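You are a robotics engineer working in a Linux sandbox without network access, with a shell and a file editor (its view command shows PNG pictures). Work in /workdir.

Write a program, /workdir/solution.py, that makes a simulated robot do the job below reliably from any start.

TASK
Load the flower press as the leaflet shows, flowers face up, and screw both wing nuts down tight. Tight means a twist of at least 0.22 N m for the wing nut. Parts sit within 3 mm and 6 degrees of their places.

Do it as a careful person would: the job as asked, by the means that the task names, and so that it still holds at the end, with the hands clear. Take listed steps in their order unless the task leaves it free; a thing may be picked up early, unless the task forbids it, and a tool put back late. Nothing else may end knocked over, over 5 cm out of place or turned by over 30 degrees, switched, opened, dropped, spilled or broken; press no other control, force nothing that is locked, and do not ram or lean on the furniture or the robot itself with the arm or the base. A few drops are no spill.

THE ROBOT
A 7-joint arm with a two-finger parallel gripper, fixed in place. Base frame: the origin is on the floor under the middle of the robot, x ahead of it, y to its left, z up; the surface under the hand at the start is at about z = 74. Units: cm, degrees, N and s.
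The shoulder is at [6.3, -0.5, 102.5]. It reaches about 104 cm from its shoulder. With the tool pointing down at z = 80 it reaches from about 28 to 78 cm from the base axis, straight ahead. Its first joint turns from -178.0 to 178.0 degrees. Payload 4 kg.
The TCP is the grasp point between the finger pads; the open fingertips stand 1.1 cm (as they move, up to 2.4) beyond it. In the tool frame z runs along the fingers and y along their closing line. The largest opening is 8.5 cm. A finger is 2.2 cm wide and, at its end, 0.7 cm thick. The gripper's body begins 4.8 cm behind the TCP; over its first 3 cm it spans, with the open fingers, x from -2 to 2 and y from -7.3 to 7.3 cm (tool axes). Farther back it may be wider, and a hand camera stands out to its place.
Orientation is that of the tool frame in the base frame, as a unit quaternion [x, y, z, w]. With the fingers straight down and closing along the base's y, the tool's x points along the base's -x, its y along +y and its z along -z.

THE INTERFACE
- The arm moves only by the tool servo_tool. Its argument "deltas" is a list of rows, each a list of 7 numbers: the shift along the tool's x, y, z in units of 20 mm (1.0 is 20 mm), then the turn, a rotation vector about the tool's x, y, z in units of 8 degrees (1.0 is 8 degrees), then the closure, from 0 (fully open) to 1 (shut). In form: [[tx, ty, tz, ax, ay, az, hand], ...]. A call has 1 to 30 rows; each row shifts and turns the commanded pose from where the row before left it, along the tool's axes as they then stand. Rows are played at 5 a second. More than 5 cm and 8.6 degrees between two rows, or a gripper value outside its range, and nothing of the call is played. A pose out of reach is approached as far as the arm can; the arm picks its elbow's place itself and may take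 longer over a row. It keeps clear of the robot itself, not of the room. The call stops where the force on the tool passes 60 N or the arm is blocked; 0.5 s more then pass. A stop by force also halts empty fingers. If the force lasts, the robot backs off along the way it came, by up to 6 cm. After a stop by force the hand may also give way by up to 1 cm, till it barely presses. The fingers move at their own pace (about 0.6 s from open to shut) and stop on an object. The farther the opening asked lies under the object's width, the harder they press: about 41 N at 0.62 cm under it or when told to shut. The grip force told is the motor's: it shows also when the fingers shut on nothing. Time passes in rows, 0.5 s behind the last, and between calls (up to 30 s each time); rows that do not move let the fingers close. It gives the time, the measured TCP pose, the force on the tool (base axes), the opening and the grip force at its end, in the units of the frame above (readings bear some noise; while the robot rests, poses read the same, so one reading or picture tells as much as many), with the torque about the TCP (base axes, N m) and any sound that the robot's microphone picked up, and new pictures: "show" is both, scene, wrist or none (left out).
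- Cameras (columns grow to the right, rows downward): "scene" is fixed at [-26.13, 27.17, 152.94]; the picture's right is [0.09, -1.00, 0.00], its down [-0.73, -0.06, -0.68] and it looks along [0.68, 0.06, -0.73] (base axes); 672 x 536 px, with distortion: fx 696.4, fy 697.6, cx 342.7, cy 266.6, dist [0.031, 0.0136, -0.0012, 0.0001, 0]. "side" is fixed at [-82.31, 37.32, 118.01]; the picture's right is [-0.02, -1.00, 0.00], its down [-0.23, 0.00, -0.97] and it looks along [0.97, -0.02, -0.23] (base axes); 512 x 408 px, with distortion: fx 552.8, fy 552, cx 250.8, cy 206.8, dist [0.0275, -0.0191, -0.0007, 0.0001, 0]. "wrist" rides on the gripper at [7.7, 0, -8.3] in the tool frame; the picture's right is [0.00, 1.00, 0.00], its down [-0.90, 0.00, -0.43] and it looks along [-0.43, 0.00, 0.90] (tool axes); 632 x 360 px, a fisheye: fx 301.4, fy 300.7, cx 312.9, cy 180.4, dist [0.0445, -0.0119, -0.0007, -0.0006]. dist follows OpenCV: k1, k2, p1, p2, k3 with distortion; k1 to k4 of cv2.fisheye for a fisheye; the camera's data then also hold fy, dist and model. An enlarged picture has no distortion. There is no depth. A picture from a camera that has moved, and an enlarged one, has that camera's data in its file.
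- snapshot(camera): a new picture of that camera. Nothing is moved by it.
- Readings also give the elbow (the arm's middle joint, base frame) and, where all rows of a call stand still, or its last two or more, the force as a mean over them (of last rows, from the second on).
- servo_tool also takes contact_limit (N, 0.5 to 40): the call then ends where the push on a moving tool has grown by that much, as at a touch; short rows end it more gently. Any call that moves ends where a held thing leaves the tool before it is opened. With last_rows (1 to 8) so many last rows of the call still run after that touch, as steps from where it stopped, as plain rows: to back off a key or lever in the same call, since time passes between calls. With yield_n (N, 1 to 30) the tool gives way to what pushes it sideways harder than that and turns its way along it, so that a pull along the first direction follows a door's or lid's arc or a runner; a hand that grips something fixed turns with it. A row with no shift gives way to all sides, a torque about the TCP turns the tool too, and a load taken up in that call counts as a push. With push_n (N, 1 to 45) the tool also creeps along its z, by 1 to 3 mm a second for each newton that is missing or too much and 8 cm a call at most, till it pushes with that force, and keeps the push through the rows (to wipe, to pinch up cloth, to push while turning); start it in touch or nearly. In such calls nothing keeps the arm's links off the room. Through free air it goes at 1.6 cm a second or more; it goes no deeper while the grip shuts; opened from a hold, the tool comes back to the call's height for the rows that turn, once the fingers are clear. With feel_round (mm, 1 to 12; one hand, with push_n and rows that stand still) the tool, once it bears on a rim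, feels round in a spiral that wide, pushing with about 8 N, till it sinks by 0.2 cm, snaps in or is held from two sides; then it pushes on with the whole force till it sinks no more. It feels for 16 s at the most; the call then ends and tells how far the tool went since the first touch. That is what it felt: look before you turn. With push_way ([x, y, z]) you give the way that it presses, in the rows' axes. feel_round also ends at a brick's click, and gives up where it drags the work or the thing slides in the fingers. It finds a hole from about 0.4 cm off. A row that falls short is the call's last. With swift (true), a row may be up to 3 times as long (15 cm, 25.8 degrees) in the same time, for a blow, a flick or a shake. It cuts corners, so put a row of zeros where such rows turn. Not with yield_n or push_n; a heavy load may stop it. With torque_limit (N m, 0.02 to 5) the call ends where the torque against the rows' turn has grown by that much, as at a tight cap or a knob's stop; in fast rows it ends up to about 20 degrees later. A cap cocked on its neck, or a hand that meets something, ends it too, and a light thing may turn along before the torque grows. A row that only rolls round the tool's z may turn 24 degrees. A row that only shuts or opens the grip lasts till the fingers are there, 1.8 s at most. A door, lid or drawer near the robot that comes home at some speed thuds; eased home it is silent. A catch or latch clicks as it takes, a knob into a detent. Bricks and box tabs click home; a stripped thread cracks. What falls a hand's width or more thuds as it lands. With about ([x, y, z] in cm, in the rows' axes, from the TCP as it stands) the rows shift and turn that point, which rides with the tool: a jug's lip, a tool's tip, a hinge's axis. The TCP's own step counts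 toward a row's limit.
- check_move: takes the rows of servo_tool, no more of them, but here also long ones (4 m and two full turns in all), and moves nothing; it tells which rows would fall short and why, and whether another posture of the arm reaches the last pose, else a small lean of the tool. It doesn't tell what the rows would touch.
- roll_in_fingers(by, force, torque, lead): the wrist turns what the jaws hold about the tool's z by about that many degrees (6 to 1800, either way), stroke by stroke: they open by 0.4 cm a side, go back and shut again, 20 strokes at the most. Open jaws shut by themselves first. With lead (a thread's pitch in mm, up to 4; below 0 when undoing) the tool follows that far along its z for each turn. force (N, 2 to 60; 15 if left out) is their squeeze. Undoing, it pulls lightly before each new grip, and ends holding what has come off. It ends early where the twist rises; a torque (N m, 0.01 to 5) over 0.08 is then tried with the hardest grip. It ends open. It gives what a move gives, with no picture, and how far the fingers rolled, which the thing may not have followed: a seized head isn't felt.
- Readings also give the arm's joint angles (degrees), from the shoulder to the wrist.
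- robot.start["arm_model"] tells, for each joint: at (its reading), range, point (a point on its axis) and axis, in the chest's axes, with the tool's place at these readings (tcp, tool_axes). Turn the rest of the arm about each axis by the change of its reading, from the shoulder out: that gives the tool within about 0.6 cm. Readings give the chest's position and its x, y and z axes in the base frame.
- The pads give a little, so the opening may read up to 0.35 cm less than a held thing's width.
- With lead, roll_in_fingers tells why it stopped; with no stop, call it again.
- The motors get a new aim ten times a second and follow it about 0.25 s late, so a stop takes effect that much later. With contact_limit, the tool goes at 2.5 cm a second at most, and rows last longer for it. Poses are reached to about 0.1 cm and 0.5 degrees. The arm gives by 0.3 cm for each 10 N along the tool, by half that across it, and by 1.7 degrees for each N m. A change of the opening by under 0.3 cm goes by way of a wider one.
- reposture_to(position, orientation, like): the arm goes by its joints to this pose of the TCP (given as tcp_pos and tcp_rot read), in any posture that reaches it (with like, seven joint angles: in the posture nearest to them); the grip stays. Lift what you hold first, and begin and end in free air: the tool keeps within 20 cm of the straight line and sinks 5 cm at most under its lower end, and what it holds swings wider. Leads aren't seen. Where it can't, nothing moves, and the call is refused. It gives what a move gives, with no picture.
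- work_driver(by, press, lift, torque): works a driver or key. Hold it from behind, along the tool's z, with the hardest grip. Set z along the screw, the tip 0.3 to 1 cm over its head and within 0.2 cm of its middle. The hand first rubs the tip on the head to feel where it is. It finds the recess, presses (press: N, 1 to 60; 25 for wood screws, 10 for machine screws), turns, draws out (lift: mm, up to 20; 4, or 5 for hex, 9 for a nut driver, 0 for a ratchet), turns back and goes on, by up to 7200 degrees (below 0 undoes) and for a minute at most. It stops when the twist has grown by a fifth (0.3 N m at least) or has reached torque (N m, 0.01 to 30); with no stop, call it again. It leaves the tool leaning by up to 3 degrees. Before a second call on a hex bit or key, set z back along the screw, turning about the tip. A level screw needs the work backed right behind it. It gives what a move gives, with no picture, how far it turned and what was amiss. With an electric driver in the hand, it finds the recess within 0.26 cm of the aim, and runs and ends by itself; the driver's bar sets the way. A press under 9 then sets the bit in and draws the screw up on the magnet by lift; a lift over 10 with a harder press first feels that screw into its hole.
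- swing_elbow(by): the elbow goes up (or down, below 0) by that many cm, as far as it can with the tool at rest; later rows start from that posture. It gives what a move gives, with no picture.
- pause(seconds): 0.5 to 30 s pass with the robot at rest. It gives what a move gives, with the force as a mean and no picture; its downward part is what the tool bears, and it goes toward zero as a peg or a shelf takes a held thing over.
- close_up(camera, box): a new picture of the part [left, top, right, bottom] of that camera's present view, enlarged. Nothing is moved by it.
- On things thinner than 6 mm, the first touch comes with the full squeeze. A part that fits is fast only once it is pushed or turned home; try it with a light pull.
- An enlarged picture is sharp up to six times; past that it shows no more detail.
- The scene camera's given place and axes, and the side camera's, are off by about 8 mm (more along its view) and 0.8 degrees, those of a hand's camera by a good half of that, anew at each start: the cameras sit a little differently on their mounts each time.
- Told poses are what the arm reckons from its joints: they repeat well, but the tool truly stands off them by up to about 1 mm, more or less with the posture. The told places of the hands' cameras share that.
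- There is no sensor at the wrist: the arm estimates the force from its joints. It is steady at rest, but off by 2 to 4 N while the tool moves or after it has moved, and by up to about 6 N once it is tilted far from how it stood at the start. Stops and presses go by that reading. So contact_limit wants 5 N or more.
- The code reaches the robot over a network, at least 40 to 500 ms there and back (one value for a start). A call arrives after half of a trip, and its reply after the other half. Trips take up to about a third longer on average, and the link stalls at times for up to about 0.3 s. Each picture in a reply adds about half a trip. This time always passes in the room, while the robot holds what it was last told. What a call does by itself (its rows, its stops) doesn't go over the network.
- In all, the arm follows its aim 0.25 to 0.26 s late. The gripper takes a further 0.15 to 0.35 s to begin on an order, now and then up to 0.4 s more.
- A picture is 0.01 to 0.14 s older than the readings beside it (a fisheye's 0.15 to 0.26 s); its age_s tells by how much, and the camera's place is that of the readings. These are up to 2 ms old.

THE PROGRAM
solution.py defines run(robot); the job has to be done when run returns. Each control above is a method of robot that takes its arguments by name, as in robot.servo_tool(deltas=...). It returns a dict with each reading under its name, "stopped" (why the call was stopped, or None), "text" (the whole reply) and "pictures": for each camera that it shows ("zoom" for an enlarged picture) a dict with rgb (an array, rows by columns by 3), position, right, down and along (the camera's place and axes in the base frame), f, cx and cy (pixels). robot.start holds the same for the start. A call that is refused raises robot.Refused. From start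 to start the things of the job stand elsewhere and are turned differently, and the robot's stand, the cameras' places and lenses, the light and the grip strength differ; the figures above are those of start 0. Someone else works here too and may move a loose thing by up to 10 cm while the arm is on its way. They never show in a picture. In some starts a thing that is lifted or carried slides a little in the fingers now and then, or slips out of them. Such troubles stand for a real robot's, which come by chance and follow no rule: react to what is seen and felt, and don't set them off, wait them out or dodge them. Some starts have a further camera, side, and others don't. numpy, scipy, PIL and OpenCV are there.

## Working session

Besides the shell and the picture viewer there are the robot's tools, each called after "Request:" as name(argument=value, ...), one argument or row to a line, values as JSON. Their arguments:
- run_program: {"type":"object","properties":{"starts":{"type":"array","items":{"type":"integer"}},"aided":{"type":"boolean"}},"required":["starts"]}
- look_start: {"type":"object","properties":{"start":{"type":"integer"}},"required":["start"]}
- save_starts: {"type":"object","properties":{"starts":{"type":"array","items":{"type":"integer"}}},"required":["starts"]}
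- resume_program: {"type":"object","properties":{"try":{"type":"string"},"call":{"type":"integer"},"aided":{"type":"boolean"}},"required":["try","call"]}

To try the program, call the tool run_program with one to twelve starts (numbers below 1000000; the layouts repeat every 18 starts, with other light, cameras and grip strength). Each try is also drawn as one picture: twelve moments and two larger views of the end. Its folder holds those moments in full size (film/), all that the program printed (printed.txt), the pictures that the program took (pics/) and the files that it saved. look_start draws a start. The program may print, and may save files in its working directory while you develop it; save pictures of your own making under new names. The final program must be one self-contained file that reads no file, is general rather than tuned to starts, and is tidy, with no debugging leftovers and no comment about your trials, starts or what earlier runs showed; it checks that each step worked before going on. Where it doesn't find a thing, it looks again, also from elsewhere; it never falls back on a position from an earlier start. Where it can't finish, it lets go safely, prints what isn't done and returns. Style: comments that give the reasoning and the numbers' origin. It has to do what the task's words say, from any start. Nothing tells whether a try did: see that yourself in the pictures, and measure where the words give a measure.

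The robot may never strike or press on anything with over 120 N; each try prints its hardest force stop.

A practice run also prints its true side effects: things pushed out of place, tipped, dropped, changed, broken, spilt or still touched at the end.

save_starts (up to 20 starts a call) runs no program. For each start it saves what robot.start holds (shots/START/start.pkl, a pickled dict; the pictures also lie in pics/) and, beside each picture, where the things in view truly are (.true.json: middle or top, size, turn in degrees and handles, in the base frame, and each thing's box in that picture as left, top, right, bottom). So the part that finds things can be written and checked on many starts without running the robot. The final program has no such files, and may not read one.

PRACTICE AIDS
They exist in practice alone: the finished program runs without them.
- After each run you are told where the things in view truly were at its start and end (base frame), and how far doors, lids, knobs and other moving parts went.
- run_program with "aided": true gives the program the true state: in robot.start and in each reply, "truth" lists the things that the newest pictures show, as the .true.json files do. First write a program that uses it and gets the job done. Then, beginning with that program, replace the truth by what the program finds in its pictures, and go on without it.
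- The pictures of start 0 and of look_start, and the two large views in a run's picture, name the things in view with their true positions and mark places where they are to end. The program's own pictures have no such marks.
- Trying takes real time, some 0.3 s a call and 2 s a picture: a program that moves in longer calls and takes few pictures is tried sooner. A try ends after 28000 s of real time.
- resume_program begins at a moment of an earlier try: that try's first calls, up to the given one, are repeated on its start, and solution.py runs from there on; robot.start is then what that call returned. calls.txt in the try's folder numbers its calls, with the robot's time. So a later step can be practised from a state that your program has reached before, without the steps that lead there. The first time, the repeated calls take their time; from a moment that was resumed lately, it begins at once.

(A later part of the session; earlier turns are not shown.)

```bash
cd /workdir; cat > tmp/tr.py <<'E'
import json,pickle,numpy as np,sys
def things(i):
    th={}
    for c in ['scene','wrist','side']:
        try:
          for t in json.load(open(f'/workdir/shots/{i}/pics/000_{c}.true.json'))['things']:
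            k=(t['name'],tuple(t['centre']))
            th[k]=t
        except FileNotFoundError: pass
    return list(th.values())
def frame(th):
    b=[t for t in th if t['name']=='blue flower card'][0]
    l=[t for t in th if t['name']=='pink flower card'][0]
    a=np.radians(b['yaw'])
    v=np.array(l['centre'][:2])-b['centre'][:2]
    if -np.sin(a)*v[0]+np.cos(a)*v[1]<0: a+=np.pi
    R=np.array([[np.cos(a),np.sin(a)],[-np.sin(a),np.cos(a)]])
    o=np.array(b['centre'][:2])-R.T@[22.5,-17.8]
    return o,a,R
if __name__=='__main__':
  for i in map(int,sys.argv[1:]):
    th=things(i); o,a,R=frame(th)
    print('==',i,'base',o.round(1),round(np.degrees(a)), 'robot in base frame',np.round(R@-o,1), len(th), [t['name'] for t in th if t['name'].startswith('press')])
    for t in sorted(th,key=lambda t:t['name']):
        p=R@(np.array(t['centre'][:2])-o)
        if i==2 or t['name'] in('wing nut','rubber buffer'):
            print('   ',t['name'],np.round(p,1),t['centre'],'r=%.0f'%np.hypot(t['centre'][0]-6,t['centre'][1]),t['size'],round((t['yaw']-np.degrees(a)+180)%360-180),t['tilt'],t['foot_top_z'])
E
python3 tmp/tr.py $(seq 0 17)
```

```text
== 0 base [46.3 35.7] -45 robot in base frame [ -7.5 -58. ] 16 ['press lid', 'press base', 'press board']
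    rubber buffer [ -9.  -22.7] [23.9, 26.0, 74.9] r=32 [1.9, 1.9, 0.8] 171 90 [73.6, 76.1]
    rubber buffer [11.  -7.3] [48.9, 22.8, 75.6] r=49 [1.9, 1.9, 0.8] -4 0 [75.2, 76.0]
    wing nut [-11.2  -5.3] [34.6, 39.9, 76.1] r=49 [3.4, 1.3, 1.8] -141 0 [75.2, 77.0]
    wing nut [  7.3 -21. ] [36.6, 15.7, 76.1] r=34 [3.4, 1.3, 1.8] 1 0 [75.2, 77.0]
== 1 base [53.4 35.7] -45 robot in base frame [-12.5 -63. ] 16 ['press lid', 'press base', 'press board']
    rubber buffer [-9.   5.2] [50.7, 45.7, 75.6] r=64 [1.9, 1.9, 0.8] 170 0 [75.2, 76.0]
    rubber buffer [2.7 7.4] [60.5, 39.0, 75.6] r=67 [1.9, 1.9, 0.8] -41 0 [75.2, 76.0]
    wing nut [ -8.7 -15.6] [36.2, 30.8, 76.1] r=43 [3.4, 1.3, 1.8] -131 0 [75.2, 77.0]
    wing nut [32.1 -3.8] [73.4, 10.3, 76.1] r=68 [3.4, 1.3, 1.8] -95 0 [75.2, 77.0]
== 2 base [49.9 46.3] -45 robot in base frame [ -2.5 -68. ] 14 ['press lid']
    blue flower card [ 22.5 -17.8] [53.2, 17.8, 76.1] r=50 [15.0, 5.0, 0.3] 0 0 [76.0, 76.3]
    felt pad [-22.5 -17.8] [21.4, 49.6, 76.2] r=52 [15.0, 5.0, 0.4] 0 0 [76.0, 76.4]
    felt pad [-22.5  -9.8] [27.0, 55.3, 76.2] r=59 [15.0, 5.0, 0.4] 0 0 [76.0, 76.4]
    felt pad [-22.5  -1.7] [32.7, 61.0, 76.2] r=67 [15.0, 5.0, 0.4] 0 0 [76.0, 76.4]
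    felt pad [-22.5   6.2] [38.3, 66.6, 76.2] r=74 [15.0, 5.0, 0.4] 0 0 [76.0, 76.4]
    pink flower card [22.5 -1.8] [64.5, 29.1, 76.1] r=65 [15.0, 5.0, 0.3] 0 0 [76.0, 76.3]
    press lid [22.4  6.2] [70.1, 34.8, 76.5] r=73 [15.0, 5.0, 1.0] 0 0 [76.0, 77.0]
    rubber buffer [ -9.8 -19.6] [29.1, 39.4, 75.6] r=46 [1.9, 1.9, 0.8] -109 0 [75.2, 76.0]
    rubber buffer [12.3  0.3] [58.8, 37.8, 75.6] r=65 [1.9, 1.9, 0.8] -173 0 [75.2, 76.0]
    washer [-2.8 -9.5] [41.2, 41.6, 76.2] r=54 [1.9, 1.9, 0.2] -180 0 [76.1, 76.3]
    washer [ 2.8 -9.5] [45.1, 37.6, 76.2] r=54 [1.9, 1.9, 0.2] -180 0 [76.1, 76.3]
    wing nut [ -8.1 -12.8] [35.1, 43.0, 76.1] r=52 [3.4, 1.3, 1.8] -15 0 [75.2, 77.0]
    wing nut [-10.1   6. ] [47.0, 57.7, 76.1] r=71 [3.4, 1.3, 1.8] 177 0 [75.2, 77.0]
    yellow flower card [22.4 -9.8] [58.8, 23.5, 76.1] r=58 [15.0, 5.0, 0.3] 0 0 [76.0, 76.3]
== 3 base [42.8 46.3] -45 robot in base frame [  2.5 -63. ] 16 ['press lid', 'press base']
    rubber buffer [12.3 -8.5] [45.5, 31.6, 75.6] r=51 [1.9, 1.9, 0.8] -22 0 [75.2, 76.0]
    rubber buffer [  6.5 -22.5] [31.5, 25.8, 74.4] r=36 [1.9, 1.9, 0.8] 9 0 [74.0, 74.8]
    wing nut [  0.2 -23. ] [26.7, 29.9, 74.9] r=36 [3.4, 1.3, 1.8] 28 0 [74.0, 75.8]
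    wing nut [ -6.5 -22.7] [22.1, 34.8, 75.1] r=38 [3.4, 1.3, 1.8] 70 26 [73.5, 76.7]
== 4 base [46.3 35.7] -45 robot in base frame [ -7.5 -58. ] 14 ['press lid']
    rubber buffer [7.2 8.5] [57.4, 36.6, 75.6] r=63 [1.9, 1.9, 0.8] -81 0 [75.2, 76.0]
    rubber buffer [3.1 5.7] [52.5, 37.5, 75.6] r=60 [1.9, 1.9, 0.8] -155 0 [75.2, 76.0]
    wing nut [-11.5  -4.6] [34.9, 40.6, 76.1] r=50 [3.4, 1.3, 1.8] -6 0 [75.2, 77.0]
    wing nut [ -8.6 -20.6] [25.6, 27.2, 76.1] r=34 [3.4, 1.3, 1.8] 134 0 [75.2, 77.0]
== 5 base [56.9 32.2] -45 robot in base frame [-17.5 -63. ] 16 ['press lid', 'press base', 'press board']
    rubber buffer [-10.5  -0.5] [49.1, 39.3, 75.6] r=58 [1.9, 1.9, 0.8] 20 0 [75.2, 76.0]
    rubber buffer [  6.3 -12.1] [52.8, 19.2, 75.6] r=51 [1.9, 1.9, 0.8] -170 0 [75.2, 76.0]
    wing nut [ -8.3 -18.8] [37.7, 24.8, 76.1] r=40 [3.4, 1.3, 1.8] -96 0 [75.2, 77.0]
    wing nut [ -2.8 -22.9] [38.7, 18.0, 74.9] r=37 [3.4, 1.3, 1.8] -40 0 [74.0, 75.8]
== 6 base [53.4 28.6] -45 robot in base frame [-17.5 -58. ] 16 ['press lid', 'press base', 'press board']
    rubber buffer [ 12.1 -10.4] [54.6, 12.7, 75.6] r=50 [1.9, 1.9, 0.8] 179 0 [75.2, 76.0]
    rubber buffer [  3.7 -14.8] [45.5, 15.5, 75.6] r=42 [1.9, 1.9, 0.8] -9 0 [75.2, 76.0]
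    wing nut [-9.3 -5.6] [42.8, 31.2, 76.1] r=48 [3.4, 1.3, 1.8] 63 0 [75.2, 77.0]
    wing nut [  7.2 -18.4] [45.5, 10.5, 76.1] r=41 [3.4, 1.3, 1.8] -1 0 [75.2, 77.0]
== 7 base [53.4 35.7] -45 robot in base frame [-12.5 -63. ] 16 ['press lid', 'press base', 'press board']
    rubber buffer [-7.3 -6.5] [43.6, 36.3, 75.6] r=52 [1.9, 1.9, 0.8] 36 0 [75.2, 76.0]
    rubber buffer [  9.3 -18.8] [46.7, 15.8, 75.6] r=44 [1.9, 1.9, 0.8] -36 0 [75.2, 76.0]
    wing nut [10.7 -5.4] [57.1, 24.3, 76.1] r=57 [3.4, 1.3, 1.8] -70 0 [75.2, 77.0]
    wing nut [ 15.5 -23. ] [48.1, 8.5, 74.9] r=43 [3.4, 1.3, 1.8] -166 0 [74.0, 75.8]
== 8 base [46.3 35.7] -45 robot in base frame [ -7.5 -58. ] 16 ['press lid', 'press base', 'press board']
    rubber buffer [ -0.2 -14.3] [36.0, 25.7, 75.6] r=40 [1.9, 1.9, 0.8] 61 0 [75.2, 76.0]
    rubber buffer [-5.1  8.1] [48.4, 45.0, 75.6] r=62 [1.9, 1.9, 0.8] 173 0 [75.2, 76.0]
    wing nut [11.4 -7.1] [49.3, 22.6, 76.1] r=49 [3.4, 1.3, 1.8] 122 0 [75.2, 77.0]
    wing nut [12. -1.] [54.0, 26.5, 76.1] r=55 [3.4, 1.3, 1.8] 56 0 [75.2, 77.0]
== 9 base [46.3 49.9] -45 robot in base frame [  2.6 -68. ] 16 ['press lid', 'press base', 'press board']
    rubber buffer [9.  8.6] [58.7, 49.6, 75.6] r=72 [1.9, 1.9, 0.8] 173 0 [75.2, 76.0]
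    rubber buffer [-10.4 -17.3] [26.7, 45.0, 75.6] r=50 [1.9, 1.9, 0.8] -128 0 [75.2, 76.0]
    wing nut [-9.2  7.4] [45.0, 61.7, 76.1] r=73 [3.4, 1.3, 1.8] 19 0 [75.2, 77.0]
    wing nut [  6.6 -13.8] [41.2, 35.5, 76.1] r=50 [3.4, 1.3, 1.8] -146 0 [75.2, 77.0]
== 10 base [46.3 49.9] -45 robot in base frame [  2.6 -68. ] 16 ['press lid', 'press base', 'press board']
    rubber buffer [  4.5 -13.4] [40.0, 37.2, 75.6] r=50 [1.9, 1.9, 0.8] 103 0 [75.2, 76.0]
    rubber buffer [-6.3 -8.4] [35.9, 48.4, 75.6] r=57 [1.9, 1.9, 0.8] -122 0 [75.2, 76.0]
    wing nut [ 11.8 -21.4] [39.5, 26.4, 76.1] r=43 [3.4, 1.3, 1.8] -64 0 [75.2, 77.1]
    wing nut [ -6.5 -23.3] [25.2, 38.0, 74.5] r=43 [3.4, 1.3, 1.8] -22 117 [73.5, 75.5]
== 11 base [49.9 25.1] -45 robot in base frame [-17.5 -53. ] 14 ['press lid']
    rubber buffer [12.   0.9] [59.0, 17.2, 75.6] r=56 [1.9, 1.9, 0.8] -176 0 [75.2, 76.0]
    rubber buffer [ 10.5 -20.7] [42.7, 3.0, 75.6] r=37 [1.9, 1.9, 0.8] 32 0 [75.2, 76.0]
    wing nut [  0.4 -17.9] [37.5, 12.2, 76.1] r=34 [3.4, 1.3, 1.8] 85 0 [75.2, 77.0]
    wing nut [ -4.8 -22.7] [30.4, 12.4, 75.1] r=27 [3.4, 1.3, 1.8] 90 32 [73.4, 76.8]
== 12 base [42.8 39.2] -45 robot in base frame [ -2.5 -58. ] 16 ['press lid', 'press base', 'press board']
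    rubber buffer [-28.1  14.2] [33.0, 69.1, 75.6] r=74 [1.9, 1.9, 0.8] 122 0 [75.2, 76.0]
    rubber buffer [24.1 14.7] [70.2, 32.5, 75.6] r=72 [1.9, 1.9, 0.8] -87 0 [75.2, 76.0]
    wing nut [3.3 6.5] [49.7, 41.4, 76.1] r=60 [3.4, 1.3, 1.8] -142 0 [75.2, 77.0]
    wing nut [  1.4 -21. ] [28.9, 23.4, 76.1] r=33 [3.4, 1.3, 1.8] 30 0 [75.2, 77.0]
== 13 base [53.4 42.8] -45 robot in base frame [ -7.5 -68. ] 14 ['press lid']
    rubber buffer [  6.1 -15.5] [46.7, 27.5, 75.6] r=49 [1.9, 1.9, 0.8] 144 0 [75.2, 76.0]
    rubber buffer [24.7 13.7] [80.5, 35.0, 75.6] r=82 [1.9, 1.9, 0.8] 163 0 [75.2, 76.0]
    wing nut [-1.4  8.5] [58.4, 49.8, 76.1] r=72 [3.4, 1.3, 1.8] 108 0 [75.2, 77.0]
    wing nut [  5.8 -22.9] [41.3, 22.5, 75.1] r=42 [3.4, 1.3, 1.8] 67 15 [73.7, 76.4]
== 14 base [49.9 32.2] -45 robot in base frame [-12.5 -58. ] 16 ['press lid', 'press base', 'press board']
    rubber buffer [-6.4 -6.6] [40.7, 32.1, 75.6] r=47 [1.9, 1.9, 0.8] 154 0 [75.2, 76.0]
    rubber buffer [-12.    6.5] [46.0, 45.3, 75.6] r=60 [1.9, 1.9, 0.8] 93 0 [75.2, 76.0]
    wing nut [ 7.2 -8.5] [48.9, 21.1, 76.1] r=48 [3.4, 1.3, 1.8] -12 0 [75.2, 77.0]
    wing nut [ -2.6 -13.5] [38.5, 24.5, 76.1] r=41 [3.4, 1.3, 1.8] 31 0 [75.2, 77.0]
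== 15 base [46.3 35.7] -45 robot in base frame [ -7.5 -58. ] 16 ['press lid', 'press base', 'press board']
    rubber buffer [7.2 8.9] [57.7, 36.9, 75.6] r=64 [1.9, 1.9, 0.8] -40 0 [75.2, 76.0]
    rubber buffer [-11.4   7.7] [43.6, 49.2, 75.6] r=62 [1.9, 1.9, 0.8] -123 0 [75.2, 76.0]
    wing nut [ -6.2 -20.1] [27.7, 25.9, 76.1] r=34 [3.4, 1.3, 1.8] -171 0 [75.2, 77.0]
    wing nut [ -4.5 -15.4] [32.2, 28.0, 76.1] r=38 [3.4, 1.3, 1.8] 123 0 [75.2, 77.0]
== 16 base [49.9 32.2] -45 robot in base frame [-12.5 -58. ] 16 ['press lid', 'press base']
    rubber buffer [9.6 8.8] [62.9, 31.6, 75.6] r=65 [1.9, 1.9, 0.8] -17 0 [75.2, 76.0]
    rubber buffer [-6.8 -5.4] [41.3, 33.2, 75.6] r=48 [1.9, 1.9, 0.8] 45 0 [75.2, 76.0]
    wing nut [ 12.6 -11.6] [50.6, 15.1, 76.1] r=47 [3.4, 1.3, 1.8] 80 0 [75.2, 77.0]
    wing nut [12.8  0.7] [59.4, 23.6, 76.1] r=58 [3.4, 1.3, 1.8] 99 0 [75.2, 77.0]
== 17 base [56.9 39.2] -45 robot in base frame [-12.5 -67.9] 16 ['press lid', 'press base', 'press board']
    rubber buffer [ 11.1 -11.9] [56.3, 22.9, 75.6] r=55 [1.9, 1.9, 0.8] 41 0 [75.2, 76.0]
    rubber buffer [10.3  6.4] [68.7, 36.4, 75.6] r=72 [1.9, 1.9, 0.8] 145 0 [75.2, 76.0]
    wing nut [ -6.9 -19.5] [38.2, 30.3, 76.1] r=44 [3.4, 1.3, 1.8] -74 0 [75.2, 77.0]
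    wing nut [  4.5 -19.7] [46.1, 22.1, 76.1] r=46 [3.4, 1.3, 1.8] -146 0 [75.2, 77.0]
```

```bash
cd /workdir; mkdir -p dev
cat > dev/lib0.py <<'E'
import numpy as np, pickle, os, sys, time
from scipy.spatial.transform import Rotation as Rot
def down(yaw):
    """tool pointing down, its x along the heading yaw (deg)"""
    a=np.radians(yaw); x=np.array([np.cos(a),np.sin(a),0]); z=np.array([0,0,-1.])
    return np.column_stack([x,np.cross(z,x),z])
class Arm:
    def __init__(s,robot):
        s.r=robot; s.last=robot.start; s.hand=0.; s.log=[]
    @property
    def p(s): return np.array(s.last['tcp_pos'],float)
    @property
    def R(s): return Rot.from_quat(s.last['tcp_rot']).as_matrix()
    def rows(s,p,R,hand,step=4.5,turn=8.0):
        p0,R0=s.p,s.R
        rv=Rot.from_matrix(R0.T@R).as_rotvec()
        n=max(1,int(np.ceil(max(np.linalg.norm(p-p0)/step,np.degrees(np.linalg.norm(rv))/turn))))
        out=[]
        for i in range(n):
            Ri=R0@Rot.from_rotvec(rv*i/n).as_matrix()
            out.append([*map(float,Ri.T@(p-p0)/n/2),*map(float,np.degrees(rv)/n/8),float(hand)])
        return out
    def move(s,p,R=None,hand=None,step=4.5,still=0,**k):
        if hand is not None: s.hand=hand
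        R=s.R if R is None else R
        p=np.array(p,float)
        rows=s.rows(p,R,s.hand,step)+[[0,0,0,0,0,0,float(s.hand)]]*still
        for i in range(0,len(rows),30):
            s.last=s.r.servo_tool(deltas=rows[i:i+30],**k)
            if s.last['stopped']: break
        l=s.last
        print('move',p.round(2),'->',l['tcp_pos'],'rot err',np.degrees(Rot.from_matrix(R.T@s.R).as_rotvec()).round(2),'F',l['contact_force'],'gap',l['finger_gap'],l['grip_force'],l['stopped'],'t',l['clock'])
        return l
    def gap(s,g,n=1):
        s.hand=float(np.clip(1-g/8.5,0,1))
        s.last=l=s.r.servo_tool(deltas=[[0,0,0,0,0,0,s.hand]]*n)
        print('gap',g,'->',l['finger_gap'],l['grip_force'],l['tcp_pos'],l['contact_force'],l['clock'])
    def zoom(s,cam,box,tag=''):
        r=s.r.close_up(camera=cam,box=[int(b) for b in box]); s.log.append((tag,r)); return r
    def snap(s,cam,tag=''):
        r=s.r.snapshot(camera=cam); s.log.append((tag,r)); return r
    def save(s,name='log.pkl'):
        pickle.dump(s.log,open(name,'wb'))
def board(truth):
    b=[t for t in truth if t['name']=='blue flower card'][0]
    a=np.radians(-45); B=np.array([[np.cos(a),-np.sin(a),0],[np.sin(a),np.cos(a),0],[0,0,1]])
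    o=np.array([*b['centre'][:2],0])-B@[22.5,-17.8,0]
    return lambda u,v,z: o+B@[u,v,z]
E
cat dev/lib0.py > solution.py; cat >> solution.py <<'E'
def run(robot):
    print(os.getcwd(), os.listdir('.'), os.path.exists('/workdir/dev/lib0.py'))
    A=Arm(robot); W=board(robot.start['truth'])
    print(robot.start['truth'][0])
    r=A.zoom('scene',[50,0,380,290]); print(r['text']); print({k:(v if k!='rgb' else v.shape) for k,v in r['pictures']['zoom'].items()}); print(r.keys())
    A.zoom('scene',[160,130,370,260])
    A.zoom('scene',[260,200,430,340])
    r=A.move(W(0,0,92),down(135)); print(r['text'])
    r=A.snap('wrist'); print(r['text']); print(r.keys())
    A.move(W(0,0,85),down(135))
    A.snap('wrist')
    r=A.zoom('wrist',[260,20,365,125]);  print(r['text']); print({k:(v if k!='rgb' else v.shape) for k,v in r['pictures']['zoom'].items()})
    r=A.zoom('wrist',[0,0,632,360]);  print({k:(v if k!='rgb' else v.shape) for k,v in r['pictures']['zoom'].items()})
    r=A.zoom('wrist',[200,0,420,360]);  print({k:(v if k!='rgb' else v.shape) for k,v in r['pictures']['zoom'].items()})
    for g in [8,7,6,5,4,3,2,1,0]:
        A.gap(g)
    A.snap('wrist')
    A.move(W(0,-8,85),down(225),hand=0)
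    A.snap('wrist')
    A.move(W(0,-12,81),down(225))
    A.snap('wrist')
    A.zoom('wrist',[200,130,420,280])
    A.move(W(-9,-22,84),down(225))
    A.snap('wrist')
    A.zoom('wrist',[250,100,380,230])
    A.move(W(7.3,-21,82),down(225))
    A.snap('wrist')
    A.zoom('wrist',[250,130,380,260])
    A.save()
E
```

```text
(no output)
```

Request:
run_program(
  starts=[0],
  aided=true,
)

```text
start 0: the program ran to its end; ended at 26 s after 31 calls; force stops 0; side effects: none; picture: runs/002_start0/film.png
truly, at the start (base frame, cm): felt pad middle [17.8, 39.0, 76.2], turned -45.0 degrees; yellow flower card middle [55.3, 12.9, 76.1], turned -45.0 degrees; felt pad middle [23.5, 44.7, 76.2], turned -45.0 degrees; blue flower card middle [49.6, 7.2, 76.1], turned -45.0 degrees; felt pad middle [29.1, 50.3, 76.2], turned -45.0 degrees; pink flower card middle [61.0, 18.5, 76.1], turned -45.0 degrees; felt pad middle [34.8, 56.0, 76.2], turned -45.0 degrees; press lid middle [66.6, 24.2, 76.5], turned -45.0 degrees; rubber buffer middle [23.9, 26.0, 74.9], turned 126.0 degrees; washer middle [37.6, 31.0, 76.2], turned 135.0 degrees; rubber buffer middle [48.9, 22.8, 75.6], turned -49.0 degrees; washer middle [41.6, 27.0, 76.2], turned 135.0 degrees; wing nut middle [34.6, 39.9, 76.1], turned 174.0 degrees; wing nut middle [36.6, 15.7, 76.1], turned -44.0 degrees; press base middle [46.3, 35.7, 78.5], turned -45.0 degrees; press board middle [49.9, 39.2, 75.1], turned -45.0 degrees
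truly, at the end (base frame, cm): felt pad middle [17.8, 39.0, 76.2], turned -45.0 degrees; yellow flower card middle [55.3, 12.9, 76.1], turned -45.0 degrees; felt pad middle [23.5, 44.7, 76.2], turned -45.0 degrees; blue flower card middle [49.6, 7.2, 76.1], turned -45.0 degrees; felt pad middle [29.1, 50.3, 76.2], turned -45.0 degrees; pink flower card middle [61.0, 18.5, 76.1], turned -45.0 degrees; felt pad middle [34.8, 56.0, 76.2], turned -45.0 degrees; press lid middle [66.6, 24.2, 76.5], turned -45.0 degrees; rubber buffer middle [23.9, 26.0, 74.9], turned 126.0 degrees; washer middle [37.6, 31.0, 76.2], turned 135.0 degrees; rubber buffer middle [48.9, 22.8, 75.6], turned -49.0 degrees; washer middle [41.6, 27.0, 76.2], turned 135.0 degrees; wing nut middle [34.6, 39.9, 76.1], turned 174.0 degrees; wing nut middle [36.6, 15.7, 76.1], turned -44.0 degrees; press base middle [46.3, 35.7, 78.5], turned -45.0 degrees; press board middle [49.9, 39.2, 75.1], turned -45.0 degrees
-0.1, 0.8] gap 8.51 0.0 None t 2.8
clock: 2.8
tcp_pos: [46.3, 35.66, 92.02]
tcp_rot: [0.384, 0.923, 0.0, 0.002]
contact_force: [-1.3, -0.1, 0.8]
torque: [0.18, -0.2, 0.05]
finger_gap: 8.51
grip_force: 0.0
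joint angles: [39.6, 37.0, -3.3, 77.8, 2.4, 65.2, 91.6]
elbow: [25.8, 15.69, 136.09]
joints allow a turn about the tool's z of: [310.0, -120.0]
chest position: [-0.0, 0.0, 102.47]
chest axes: [[1.0, 0.0, 0.0], [0.0, 1.0, 0.0], [0.0, 0.0, 1.0]]
taken
dict_keys(['stopped', 'text', 'taken', 'truth', 'pictures'])
move [46.28 35.7  85.  ] -> [46.2, 35.77, 85.09] rot err [0.04 0.11 0.03] F [-0.4, 1.2, 1.1] gap 8.51 0.1 None t 4.1
5.21 times; it has an f, cx and cy of its own
{'position': array([40.73, 41.1 , 93.33]), 'right': array([ 7.085e-01,  7.057e-01, -7.000e-04]), 'down': array([ 0.6382, -0.6403,  0.4275]), 'along': array([ 0.3012, -0.3034, -0.904 ]), 'f': 1570.0, 'cx': 317.9, 'cy': 923.6, 'age_s': 0.229, 'rgb': (632, 632, 3)}
{'position': array([40.73, 41.1 , 93.35]), 'right': array([ 7.085e-01,  7.057e-01, -4.000e-04]), 'down': array([ 0.6381, -0.6404,  0.4276]), 'along': array([ 0.3014, -0.3032, -0.904 ]), 'f': 147.3, 'cx': 315.8, 'cy': 315.8, 'age_s': 0.233, 'rgb': (632, 632, 3)}
{'position': array([40.74, 41.1 , 93.36]), 'right': array([ 7.086e-01,  7.057e-01, -2.000e-04]), 'down': array([ 0.638 , -0.6405,  0.4276]), 'along': array([ 0.3015, -0.3031, -0.904 ]), 'f': 448.7, 'cx': 321.4, 'cy': 316.8, 'age_s': 0.237, 'rgb': (632, 632, 3)}
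gap 8 -> 8.0 0.1 [46.15, 35.78, 84.98] [0.8, 1.6, 0.2] 6.9
gap 7 -> 6.99 0.1 [46.15, 35.78, 84.98] [0.3, 1.3, 1.1] 8.2
gap 6 -> 6.0 0.1 [46.16, 35.78, 84.98] [-0.2, 1.4, 0.6] 9.5
gap 5 -> 5.0 0.2 [46.18, 35.65, 84.99] [0.0, 1.7, 1.2] 10.7
gap 4 -> 4.01 0.0 [46.18, 35.66, 84.99] [0.4, 1.5, 1.2] 12.0
gap 3 -> 3.0 0.0 [46.18, 35.65, 84.99] [0.1, 2.0, 0.5] 13.3
gap 2 -> 1.99 0.1 [46.18, 35.65, 84.99] [-0.1, 2.1, 0.7] 14.4
gap 1 -> 1.01 0.0 [46.18, 35.66, 84.99] [-0.2, 1.8, -0.2] 15.6
gap 0 -> 0.0 30.8 [46.18, 35.65, 84.99] [-0.3, 1.8, -0.4] 16.9
move [40.62 30.04 85.  ] -> [40.62, 30.11, 84.99] rot err [ 0.04 -0.11  0.48] F [0.8, 1.1, 0.8] gap 8.47 0.0 None t 20.2
move [37.79 27.21 81.  ] -> [37.78, 27.21, 81.04] rot err [ 0.11  0.04 -0.03] F [-0.5, 1.6, 0.4] gap 8.47 0.0 None t 21.6
move [24.36 26.5  84.  ] -> [24.31, 26.43, 84.05] rot err [ 0.26 -0.02 -0.03] F [0.8, 0.3, 0.2] gap 8.47 0.1 None t 23.7
move [36.59 15.69 82.  ] -> [36.66, 15.73, 81.93] rot err [-0.34  0.23 -0.13] F [-1.0, 1.1, 1.5] gap 8.47 0.1 None t 25.9
```

```bash
cd /workdir; ls -R runs/002_start0 | head -80; head -c 3500 runs/002_start0/printed.txt; head -20 runs/002_start0/calls.txt
```

```text
runs/002_start0:
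calls.txt
film
film.png
log.pkl
pics
printed.txt
solution.py

runs/002_start0/film:
00_0s.png
01_0s.png
02_5s.png
03_5s.png
04_11s.png
05_11s.png
06_17s.png
07_17s.png
08_22s.png
09_22s.png
10_26s.png
11_26s.png

runs/002_start0/pics:
000_scene.json
000_scene.png
000_side.json
000_side.png
000_wrist.json
000_wrist.png
001_zoom.json
001_zoom.png
002_zoom.json
002_zoom.png
003_zoom.json
003_zoom.png
005_wrist.json
005_wrist.png
007_wrist.json
007_wrist.png
008_zoom.json
008_zoom.png
009_zoom.json
009_zoom.png
010_zoom.json
010_zoom.png
023_wrist.json
023_wrist.png
025_wrist.json
025_wrist.png
027_wrist.json
027_wrist.png
028_zoom.json
028_zoom.png
031_wrist.json
031_wrist.png
032_zoom.json
032_zoom.png
034_wrist.json
034_wrist.png
035_zoom.json
035_zoom.png
/workdir/runs/002_start0 ['.link', 'solution.py', 'printed.txt', 'pics'] True
{'name': 'felt pad', 'centre': [17.8, 39.0, 76.2], 'size': [15.0, 5.0, 0.4], 'yaw': -45.0, 'tilt': 0, 'foot_top_z': [76.0, 76.4]}
1.87 times; it has an f, cx and cy of its own
{'position': array([-26.13,  27.17, 152.94]), 'right': array([ 0.0855, -0.9963,  0.    ]), 'down': array([-0.7262, -0.0623, -0.6847]), 'along': array([ 0.6822,  0.0585, -0.7288]), 'f': 1300.3, 'cx': 572.8, 'cy': 493.8, 'age_s': 0.124, 'rgb': (538, 672, 3)}
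dict_keys(['stopped', 'text', '1.87 times; it has an f, cx and cy of its own', 'truth', 'pictures'])
move [46.28 35.7  92.  ] -> [46.3, 35.66, 92.02] rot err [-0.09 -0.21  0.18] F [-1.3, -0.1, 0.8] gap 8.51 0.0 None t 2.8
clock: 2.8
tcp_pos: [46.3, 35.66, 92.02]
tcp_rot: [0.384, 0.923, 0.0, 0.002]
contact_force: [-1.3, -0.1, 0.8]
torque: [0.18, -0.2, 0.05]
finger_gap: 8.51
grip_force: 0.0
joint angles: [39.6, 37.0, -3.3, 77.8, 2.4, 65.2, 91.6]
elbow: [25.8, 15.69, 136.09]
joints allow a turn about the tool's z of: [310.0, -120.0]
chest position: [-0.0, 0.0, 102.47]
chest axes: [[1.0, 0.0, 0.0], [0.0, 1.0, 0.0], [0.0, 0.0, 1.0]]
taken
dict_keys(['stopped', 'text', 'taken', 'truth', 'pictures'])
move [46.28 35.7  85.  ] -> [46.2, 35.77, 85.09] rot err [0.04 0.11 0.03] F [-0.4, 1.2, 1.1] gap 8.51 0.1 None t 4.1
5.21 times; it has an f, cx and cy of its own
{'position': array([40.73, 41.1 , 93.33]), 'right': array([ 7.085e-01,  7.057e-01, -7.000e-04]), 'down': array([ 0.6382, -0.6403,  0.4275]), 'along': array([ 0.3012, -0.3034, -0.904 ]), 'f': 1570.0, 'cx': 317.9, 'cy': 923.6, 'age_s': 0.229, 'rgb': (632, 632, 3)}
{'position': array([40.73, 41.1 , 93.35]), 'right': array([ 7.085e-01,  7.057e-01, -4.000e-04]), 'down': array([ 0.6381, -0.6404,  0.4276]), 'along': array([ 0.3014, -0.3032, -0.904 ]), 'f': 147.3, 'cx': 315.8, 'cy': 315.8, 'age_s': 0.233, 'rgb': (632, 632, 3)}
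{'position': array([40.74, 41.1 , 93.36]), 'right': array([ 7.086e-01,  7.057e-01, -2.000e-04]), 'down': array([ 0.638 , -0.6405,  0.4276]), 'along': array([ 0.3015, -0.3031, -0.904 ]), 'f': 448.7, 'cx': 321.4, 'cy': 316.8, 'age_s': 0.237, 'rgb': (632, 632, 3)}
gap 8 -> 8.0 0.1 [46.15, 35.78, 84.98] [0.8, 1.6, 0.2] 6.9
gap 7 -> 6.99 0.1 [46.15, 35.78, 84.98] [0.3, 1.3, 1.1] 8.2
gap 6 -> 6.0 0.1 [46.16, 35.78, 84.98] [-0.2, 1.4, 0.6] 9.5
gap 5 -> 5.0 0.2 [46.18, 35.65, 84.99] [0.0, 1.7, 1.2] 10.7
gap 4 -> 4.01 0.0 [46.18, 35.66, 84.99] [0.4, 1.5, 1.2] 12.0
gap 3 -> 3.0 0.0 [46.18, 35.65, 84.99] [0.1, 2.0, 0.5] 13.3
gap 2 -> 1.99 0.1 [46.18, 35.65, 84.99] [-0.1, 2.1, 0.7] 14.4
gap 1 -> 1.01 0.0 [46.18, 35.66, 84.99] [-0.2, 1.8, -0.2] 15.6
gap 0 -> 0.0 30.8 [46.18, 35.65, 84.99] [-0.3, 1.8, -0.4] 16.9
move [40.62 30.04 85.  ] -> [40.62, 30.11, 84.99] rot err [ 0.04 -0.11  0.48] F [0.8, 1.1, 0.8] gap 8.47 0.0 None t 20.2
move [37.79 27.21 81.  ] -> [37.78, 27.21, 81.04] rot err [ 0.11  0.04 -0.03] F [-0.5, 1.6, 0.4] gap 8.47 0.0 None t 21.6
move [24.36 26.5  84.  ] -> [24.31, 26.43, 84.05] rot err [ 0.26 -0.02 -0.03] F [0.8, 0.3, 0.2] gap 8.47 0.1 None t 23.7
move [36.59 15.69 82.  ] -> [36.66, 15.73, 81.93] rot err [-0.34  0.23 -0.13] F [-1.0, 1.1, 1.5] gap 8.47 0.1 None t 25.9
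1 0.1 s close_up
2 0.4 s close_up
3 0.6 s close_up
4 2.8 s servo_tool
5 2.9 s snapshot
6 4.1 s servo_tool
7 4.3 s snapshot
8 4.5 s close_up
9 4.8 s close_up
10 5.1 s close_up
11 6.9 s servo_tool
12 8.2 s servo_tool
13 9.5 s servo_tool
14 10.7 s servo_tool
15 12.0 s servo_tool
16 13.3 s servo_tool
17 14.4 s servo_tool
18 15.6 s servo_tool
19 16.9 s servo_tool
20 17.1 s snapshot
```

```bash
cd /workdir; cat > dev/mont.py <<'E'
import cv2,sys,numpy as np
# mont.py out cols width files...
out,cols,w=sys.argv[1],int(sys.argv[2]),int(sys.argv[3])
ims=[]
for f in sys.argv[4:]:
    i=cv2.imread(f); s=w/i.shape[1]
    i=cv2.resize(i,(w,int(i.shape[0]*s)),interpolation=cv2.INTER_AREA if s<1 else cv2.INTER_CUBIC)
    cv2.putText(i,f.split('/')[-1][:-4],(3,14),0,0.5,(0,0,0),3); cv2.putText(i,f.split('/')[-1][:-4],(3,14),0,0.5,(0,255,255),1)
    ims.append(i)
rows=[]
for k in range(0,len(ims),cols):
    r=ims[k:k+cols]; h=max(i.shape[0] for i in r)
    r=[np.pad(i,((0,h-i.shape[0]),(0,0),(0,0))) for i in r]
    r=np.hstack(r); rows.append(np.pad(r,((0,0),(0,cols*w-r.shape[1]),(0,0))))
cv2.imwrite(out,np.vstack(rows))
E
P=runs/002_start0/pics; python3 dev/mont.py tmp/a.png 3 632 $P/001_zoom.png $P/002_zoom.png $P/003_zoom.png $P/005_wrist.png $P/007_wrist.png $P/023_wrist.png $P/008_zoom.png $P/009_zoom.png $P/010_zoom.png;  python3 dev/mont.py tmp/b.png 3 632 $P/027_wrist.png $P/031_wrist.png $P/034_wrist.png $P/028_zoom.png $P/032_zoom.png $P/035_zoom.png
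```

```text
(no output)
```

View /workdir/tmp/a.png

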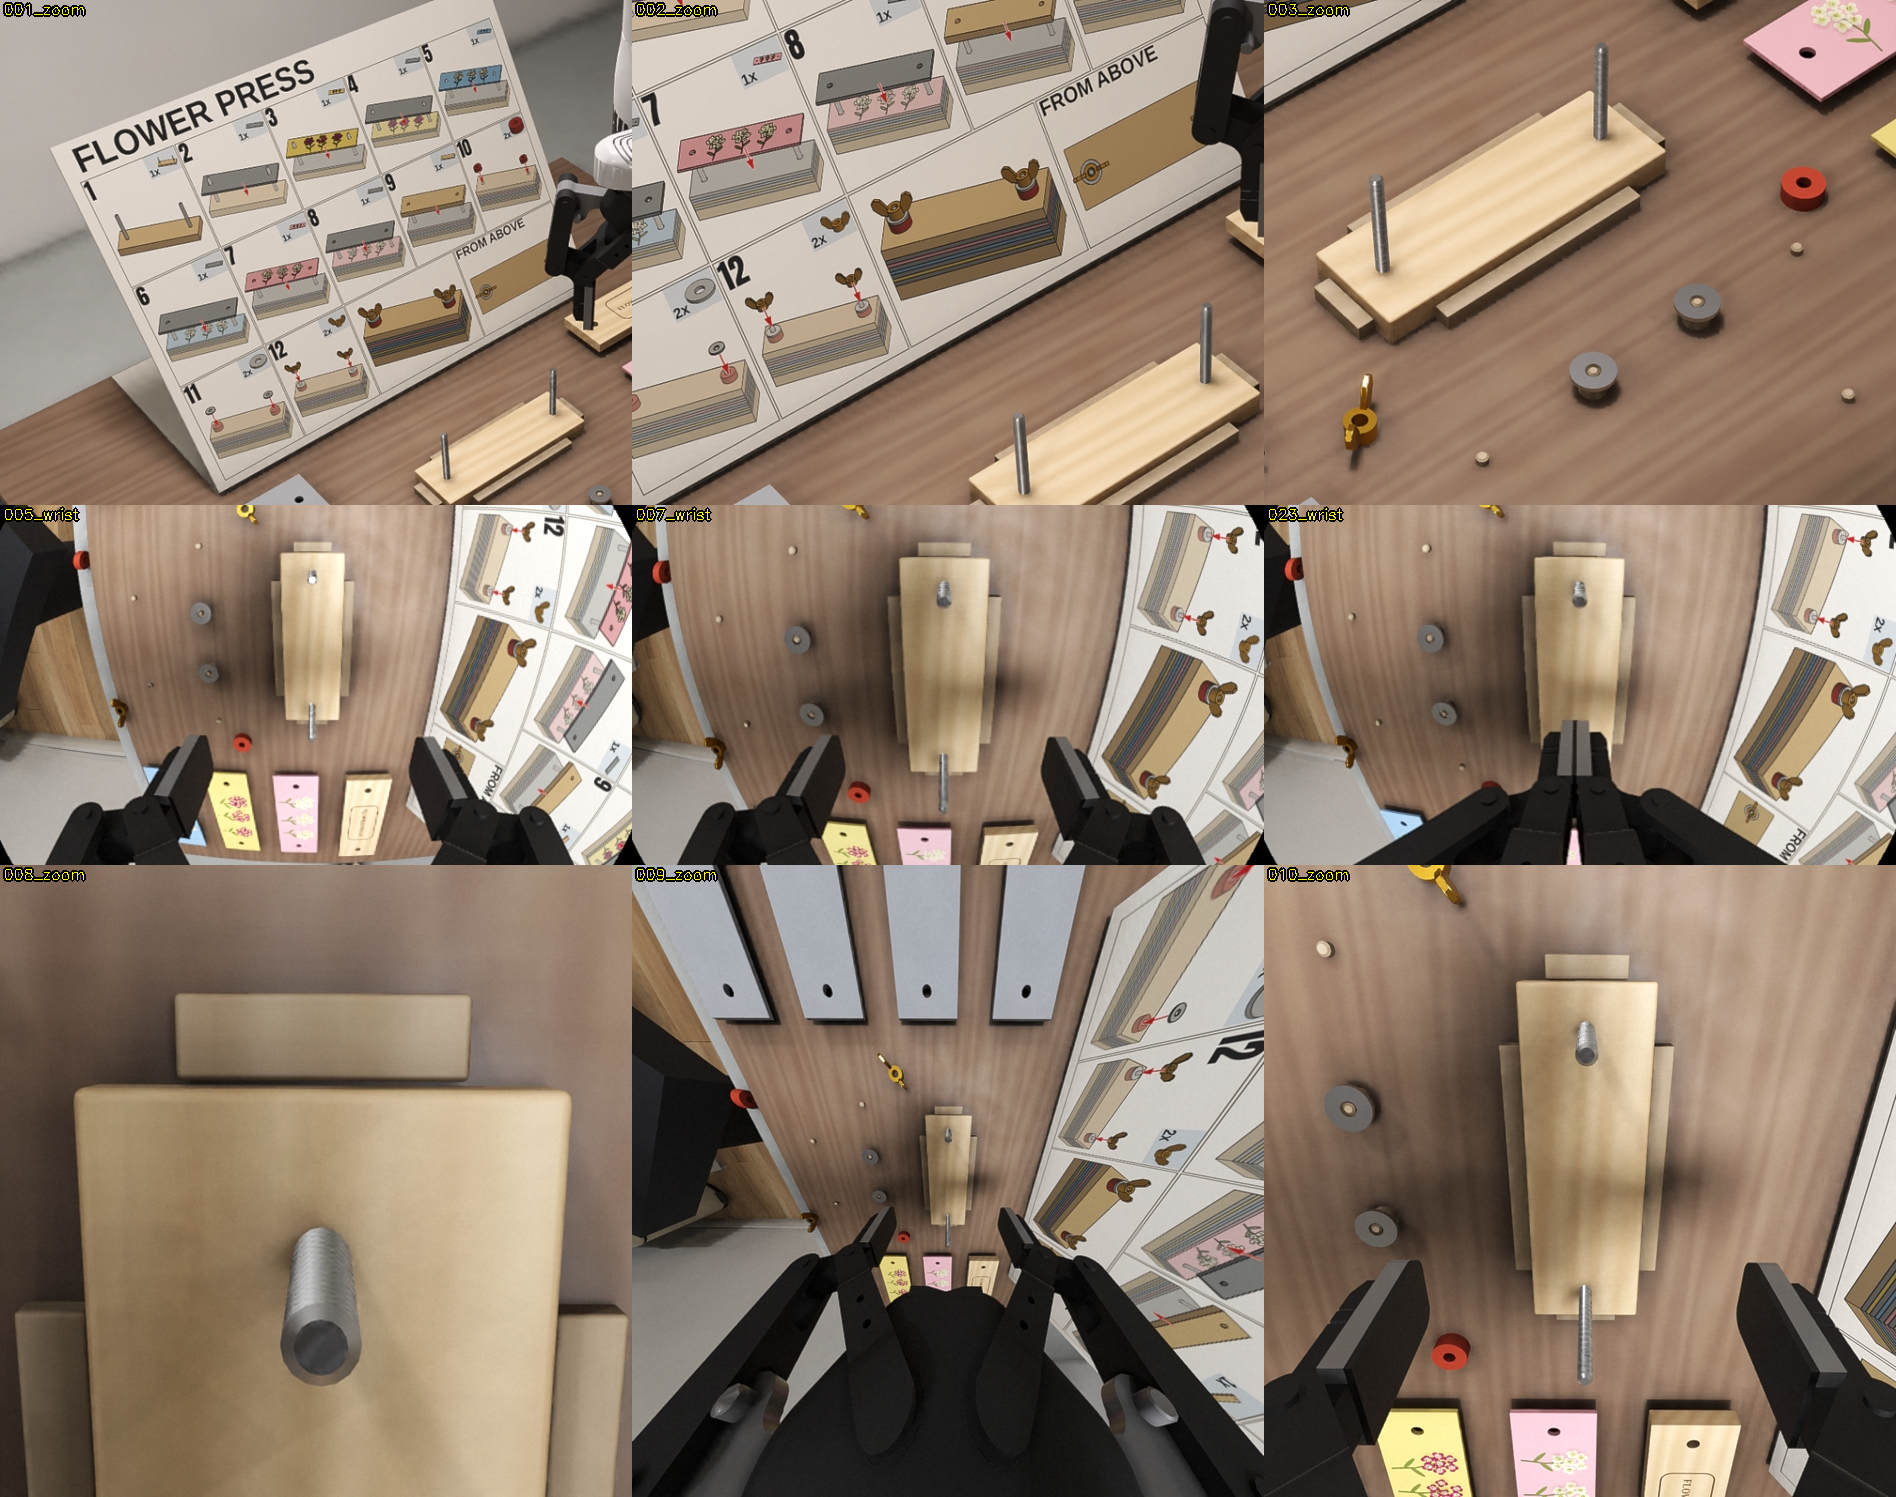

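View /workdir/tmp/b.png

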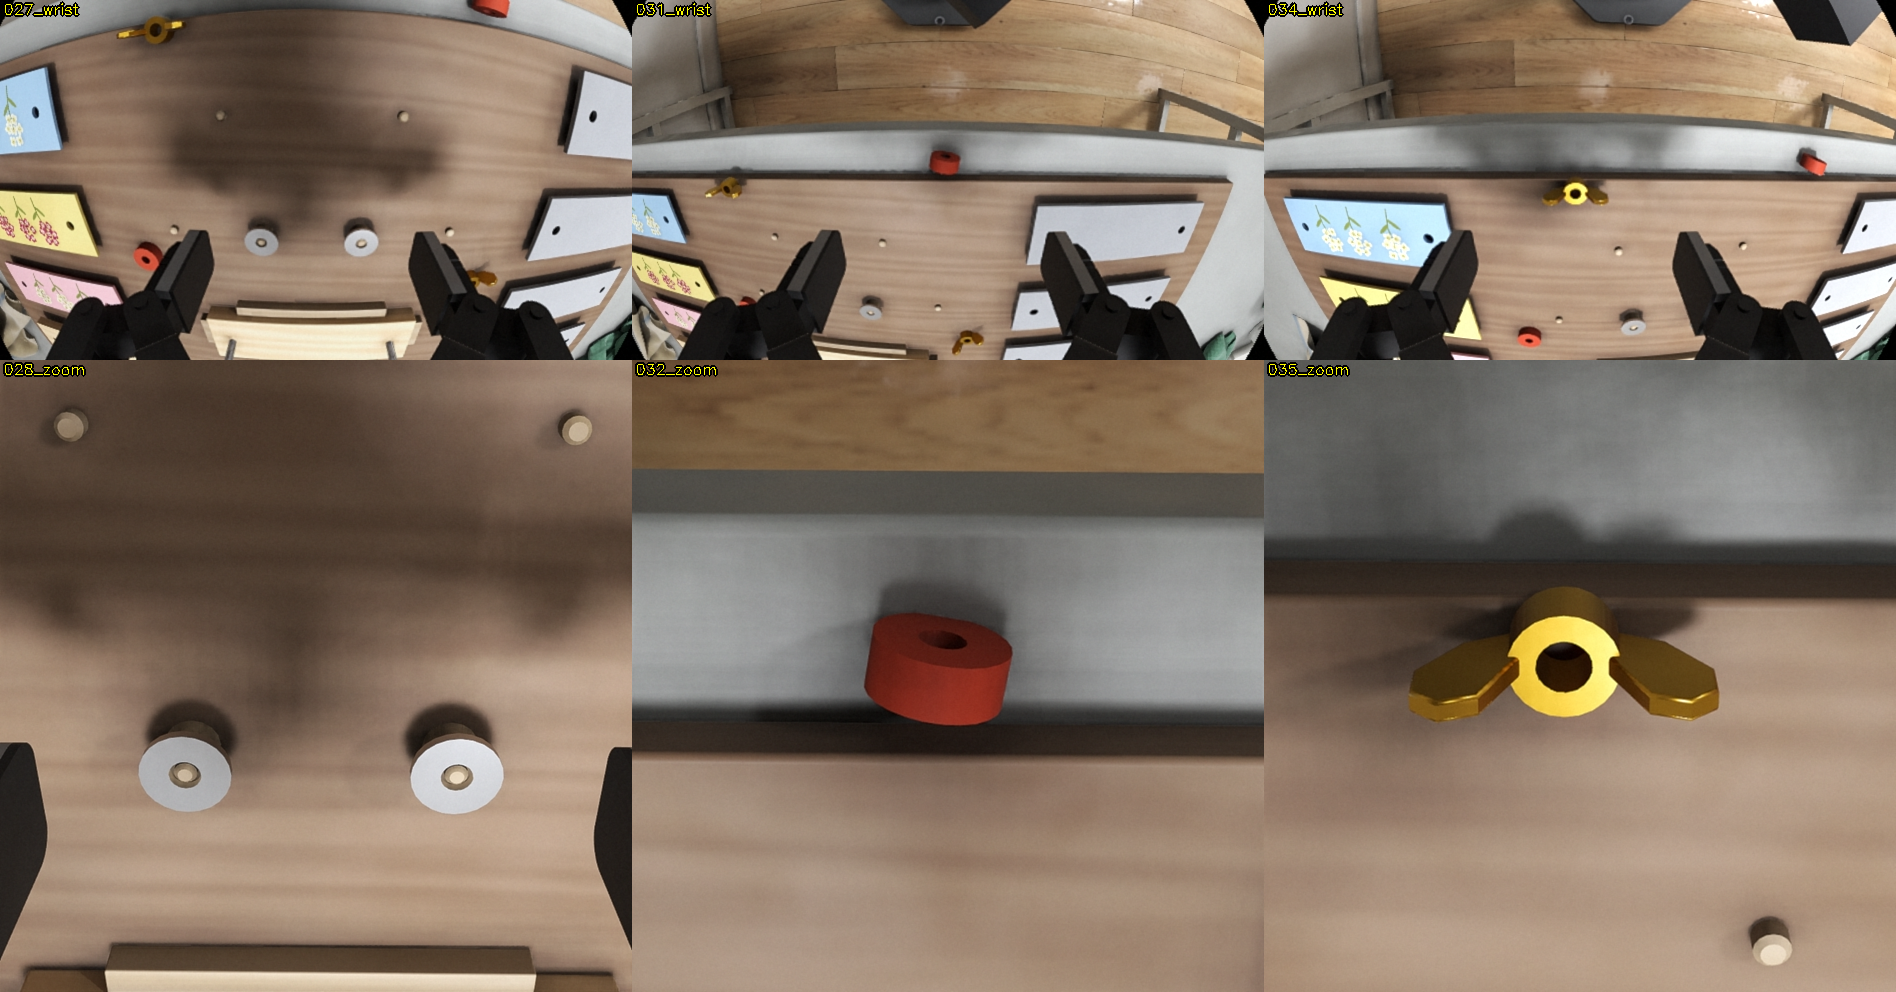

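```bash
cd /workdir; cat >> dev/lib0.py <<'E'
import cv2
MOUNT_P=np.array([7.7,0,-8.3])
def fish(pc,p):
    r=np.hypot(pc[0],pc[1]); th=np.arctan2(r,pc[2]); k=p['dist']
    td=th*(1+k[0]*th**2+k[1]*th**4+k[2]*th**6+k[3]*th**8)
    return np.array([p['f']*td*pc[0]/max(r,1e-9)+p['cx'],p['fy']*td*pc[1]/max(r,1e-9)+p['cy']])
def look(A,pt,rad,tag):
    p=A.r.start['pictures']['wrist']
    c,s=np.cos(np.radians(25.4)),np.sin(np.radians(25.4))
    C=np.array([[0,1,0],[-c,0,-s],[-s,0,c]])
    pc=C@(A.R.T@(pt-A.p)-MOUNT_P)
    uv=fish(pc,p); h=max(301*rad/np.linalg.norm(pc),40)
    box=[max(0,uv[0]-h),max(0,uv[1]-h),min(632,uv[0]+h),min(360,uv[1]+h)]
    r=A.zoom('wrist',box,tag); r['state']={k:v for k,v in A.last.items() if k not in('pictures','truth')}; r['box']=box
    return r
def tilt(R,ax,deg): return R@Rot.from_rotvec(np.radians(deg)*np.eye(3)[ax]).as_matrix()
E
cat dev/lib0.py > solution.py; cat >> solution.py <<'E'
def run(robot):
    A=Arm(robot); W=board(robot.start['truth'])
    t0=time.time()
    def view(pt,yaw,off,rad,tag,t=0):
        R=tilt(down(yaw),1,t)
        A.move(pt-R@np.array(off,float),R,still=3); look(A,pt,rad,tag)
    A.move(W(0,-10,95),down(225))
    for cu in (-22.5,22.5):
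        for yaw,off in [(225,(0,0,16)),(135,(2,0,16)),(180,(-3,4,14)),(270,(2,-4,18)),(315,(0,0,16))]:
            view(W(cu,-9,76.3),yaw,off,17,'cal')
    for yaw,off in [(135,(0,0,7)),(225,(0,0,7)),(315,(0,0,7))]:
        view(W(0,0,77),yaw,np.array(off)+[0,0,2],10,'base')
    for yaw,off,t in [(315,(0,0,4),0),(225,(0,0,4),0),(225,(6,0,4),0),(225,(-3,0,6),-25),(135,(0,0,4),0)]:
        view(W(-6,0,81),yaw,off,2,'stud',t)
    for yaw,off,t in [(135,(0,0,5),0),(225,(0,0,5),0),(225,(7,0,5),0),(225,(-2,0,6),-30),(315,(0,0,5),0),(270,(0,0,5),0)]:
        view(W(7.3,-21,76.1),yaw,off,2.5,'nut',t)
    for yaw,off,t in [(225,(0,0,4),0),(225,(7,0,4),0),(225,(-2,0,6),-30)]:
        view(W(2.8,-9.5,76.1),yaw,off,2,'washer',t)
    for yaw,off,t in [(225,(0,0,6),0),(225,(7,0,6),0)]:
        view(W(11,-7.3,75.6),yaw,off,2,'buffer',t)
    A.move(W(0,-16,82),down(225),still=3)
    for g in [8.5,6,4,2,0]:
        A.gap(g,2); look(A,A.p+A.R@[0,0,0.5],max(g/2+1.5,3),'fing')
    print('touch')
    for g in [0,1.3,1.9,3.4,5,7,8.5]:
        A.move(W(0,-18.5,79),down(225),hand=1-g/8.5,still=3)
        A.move(W(0,-18.5,75.5),down(225),step=0.1,contact_limit=6)
        l=robot.pause(seconds=0.5); A.last=l; print('  touch',g,l['tcp_pos'],l['contact_force'],l['finger_gap'])
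    print('small')
    A.move(W(0,-12,85),down(225),still=3)
    for d in [[.05,0,0]]*4+[[-.05,0,0]]*4+[[0,.05,0]]*3+[[0,0,.05]]*3+[[0,0,0]]*2:
        p=A.p; A.last=l=robot.servo_tool(deltas=[[d[0]/2,d[1]/2,d[2]/2,0,0,0,0],[0]*7,[0]*7]); print(d,(A.R.T@(A.p-p)).round(2),l['tcp_pos'],l['tcp_rot'])
    print(robot.check_move(deltas=[[-25,0,0,0,0,0,0]]))
    print('real',time.time()-t0)
    A.save()
E
```

```text
(no output)
```

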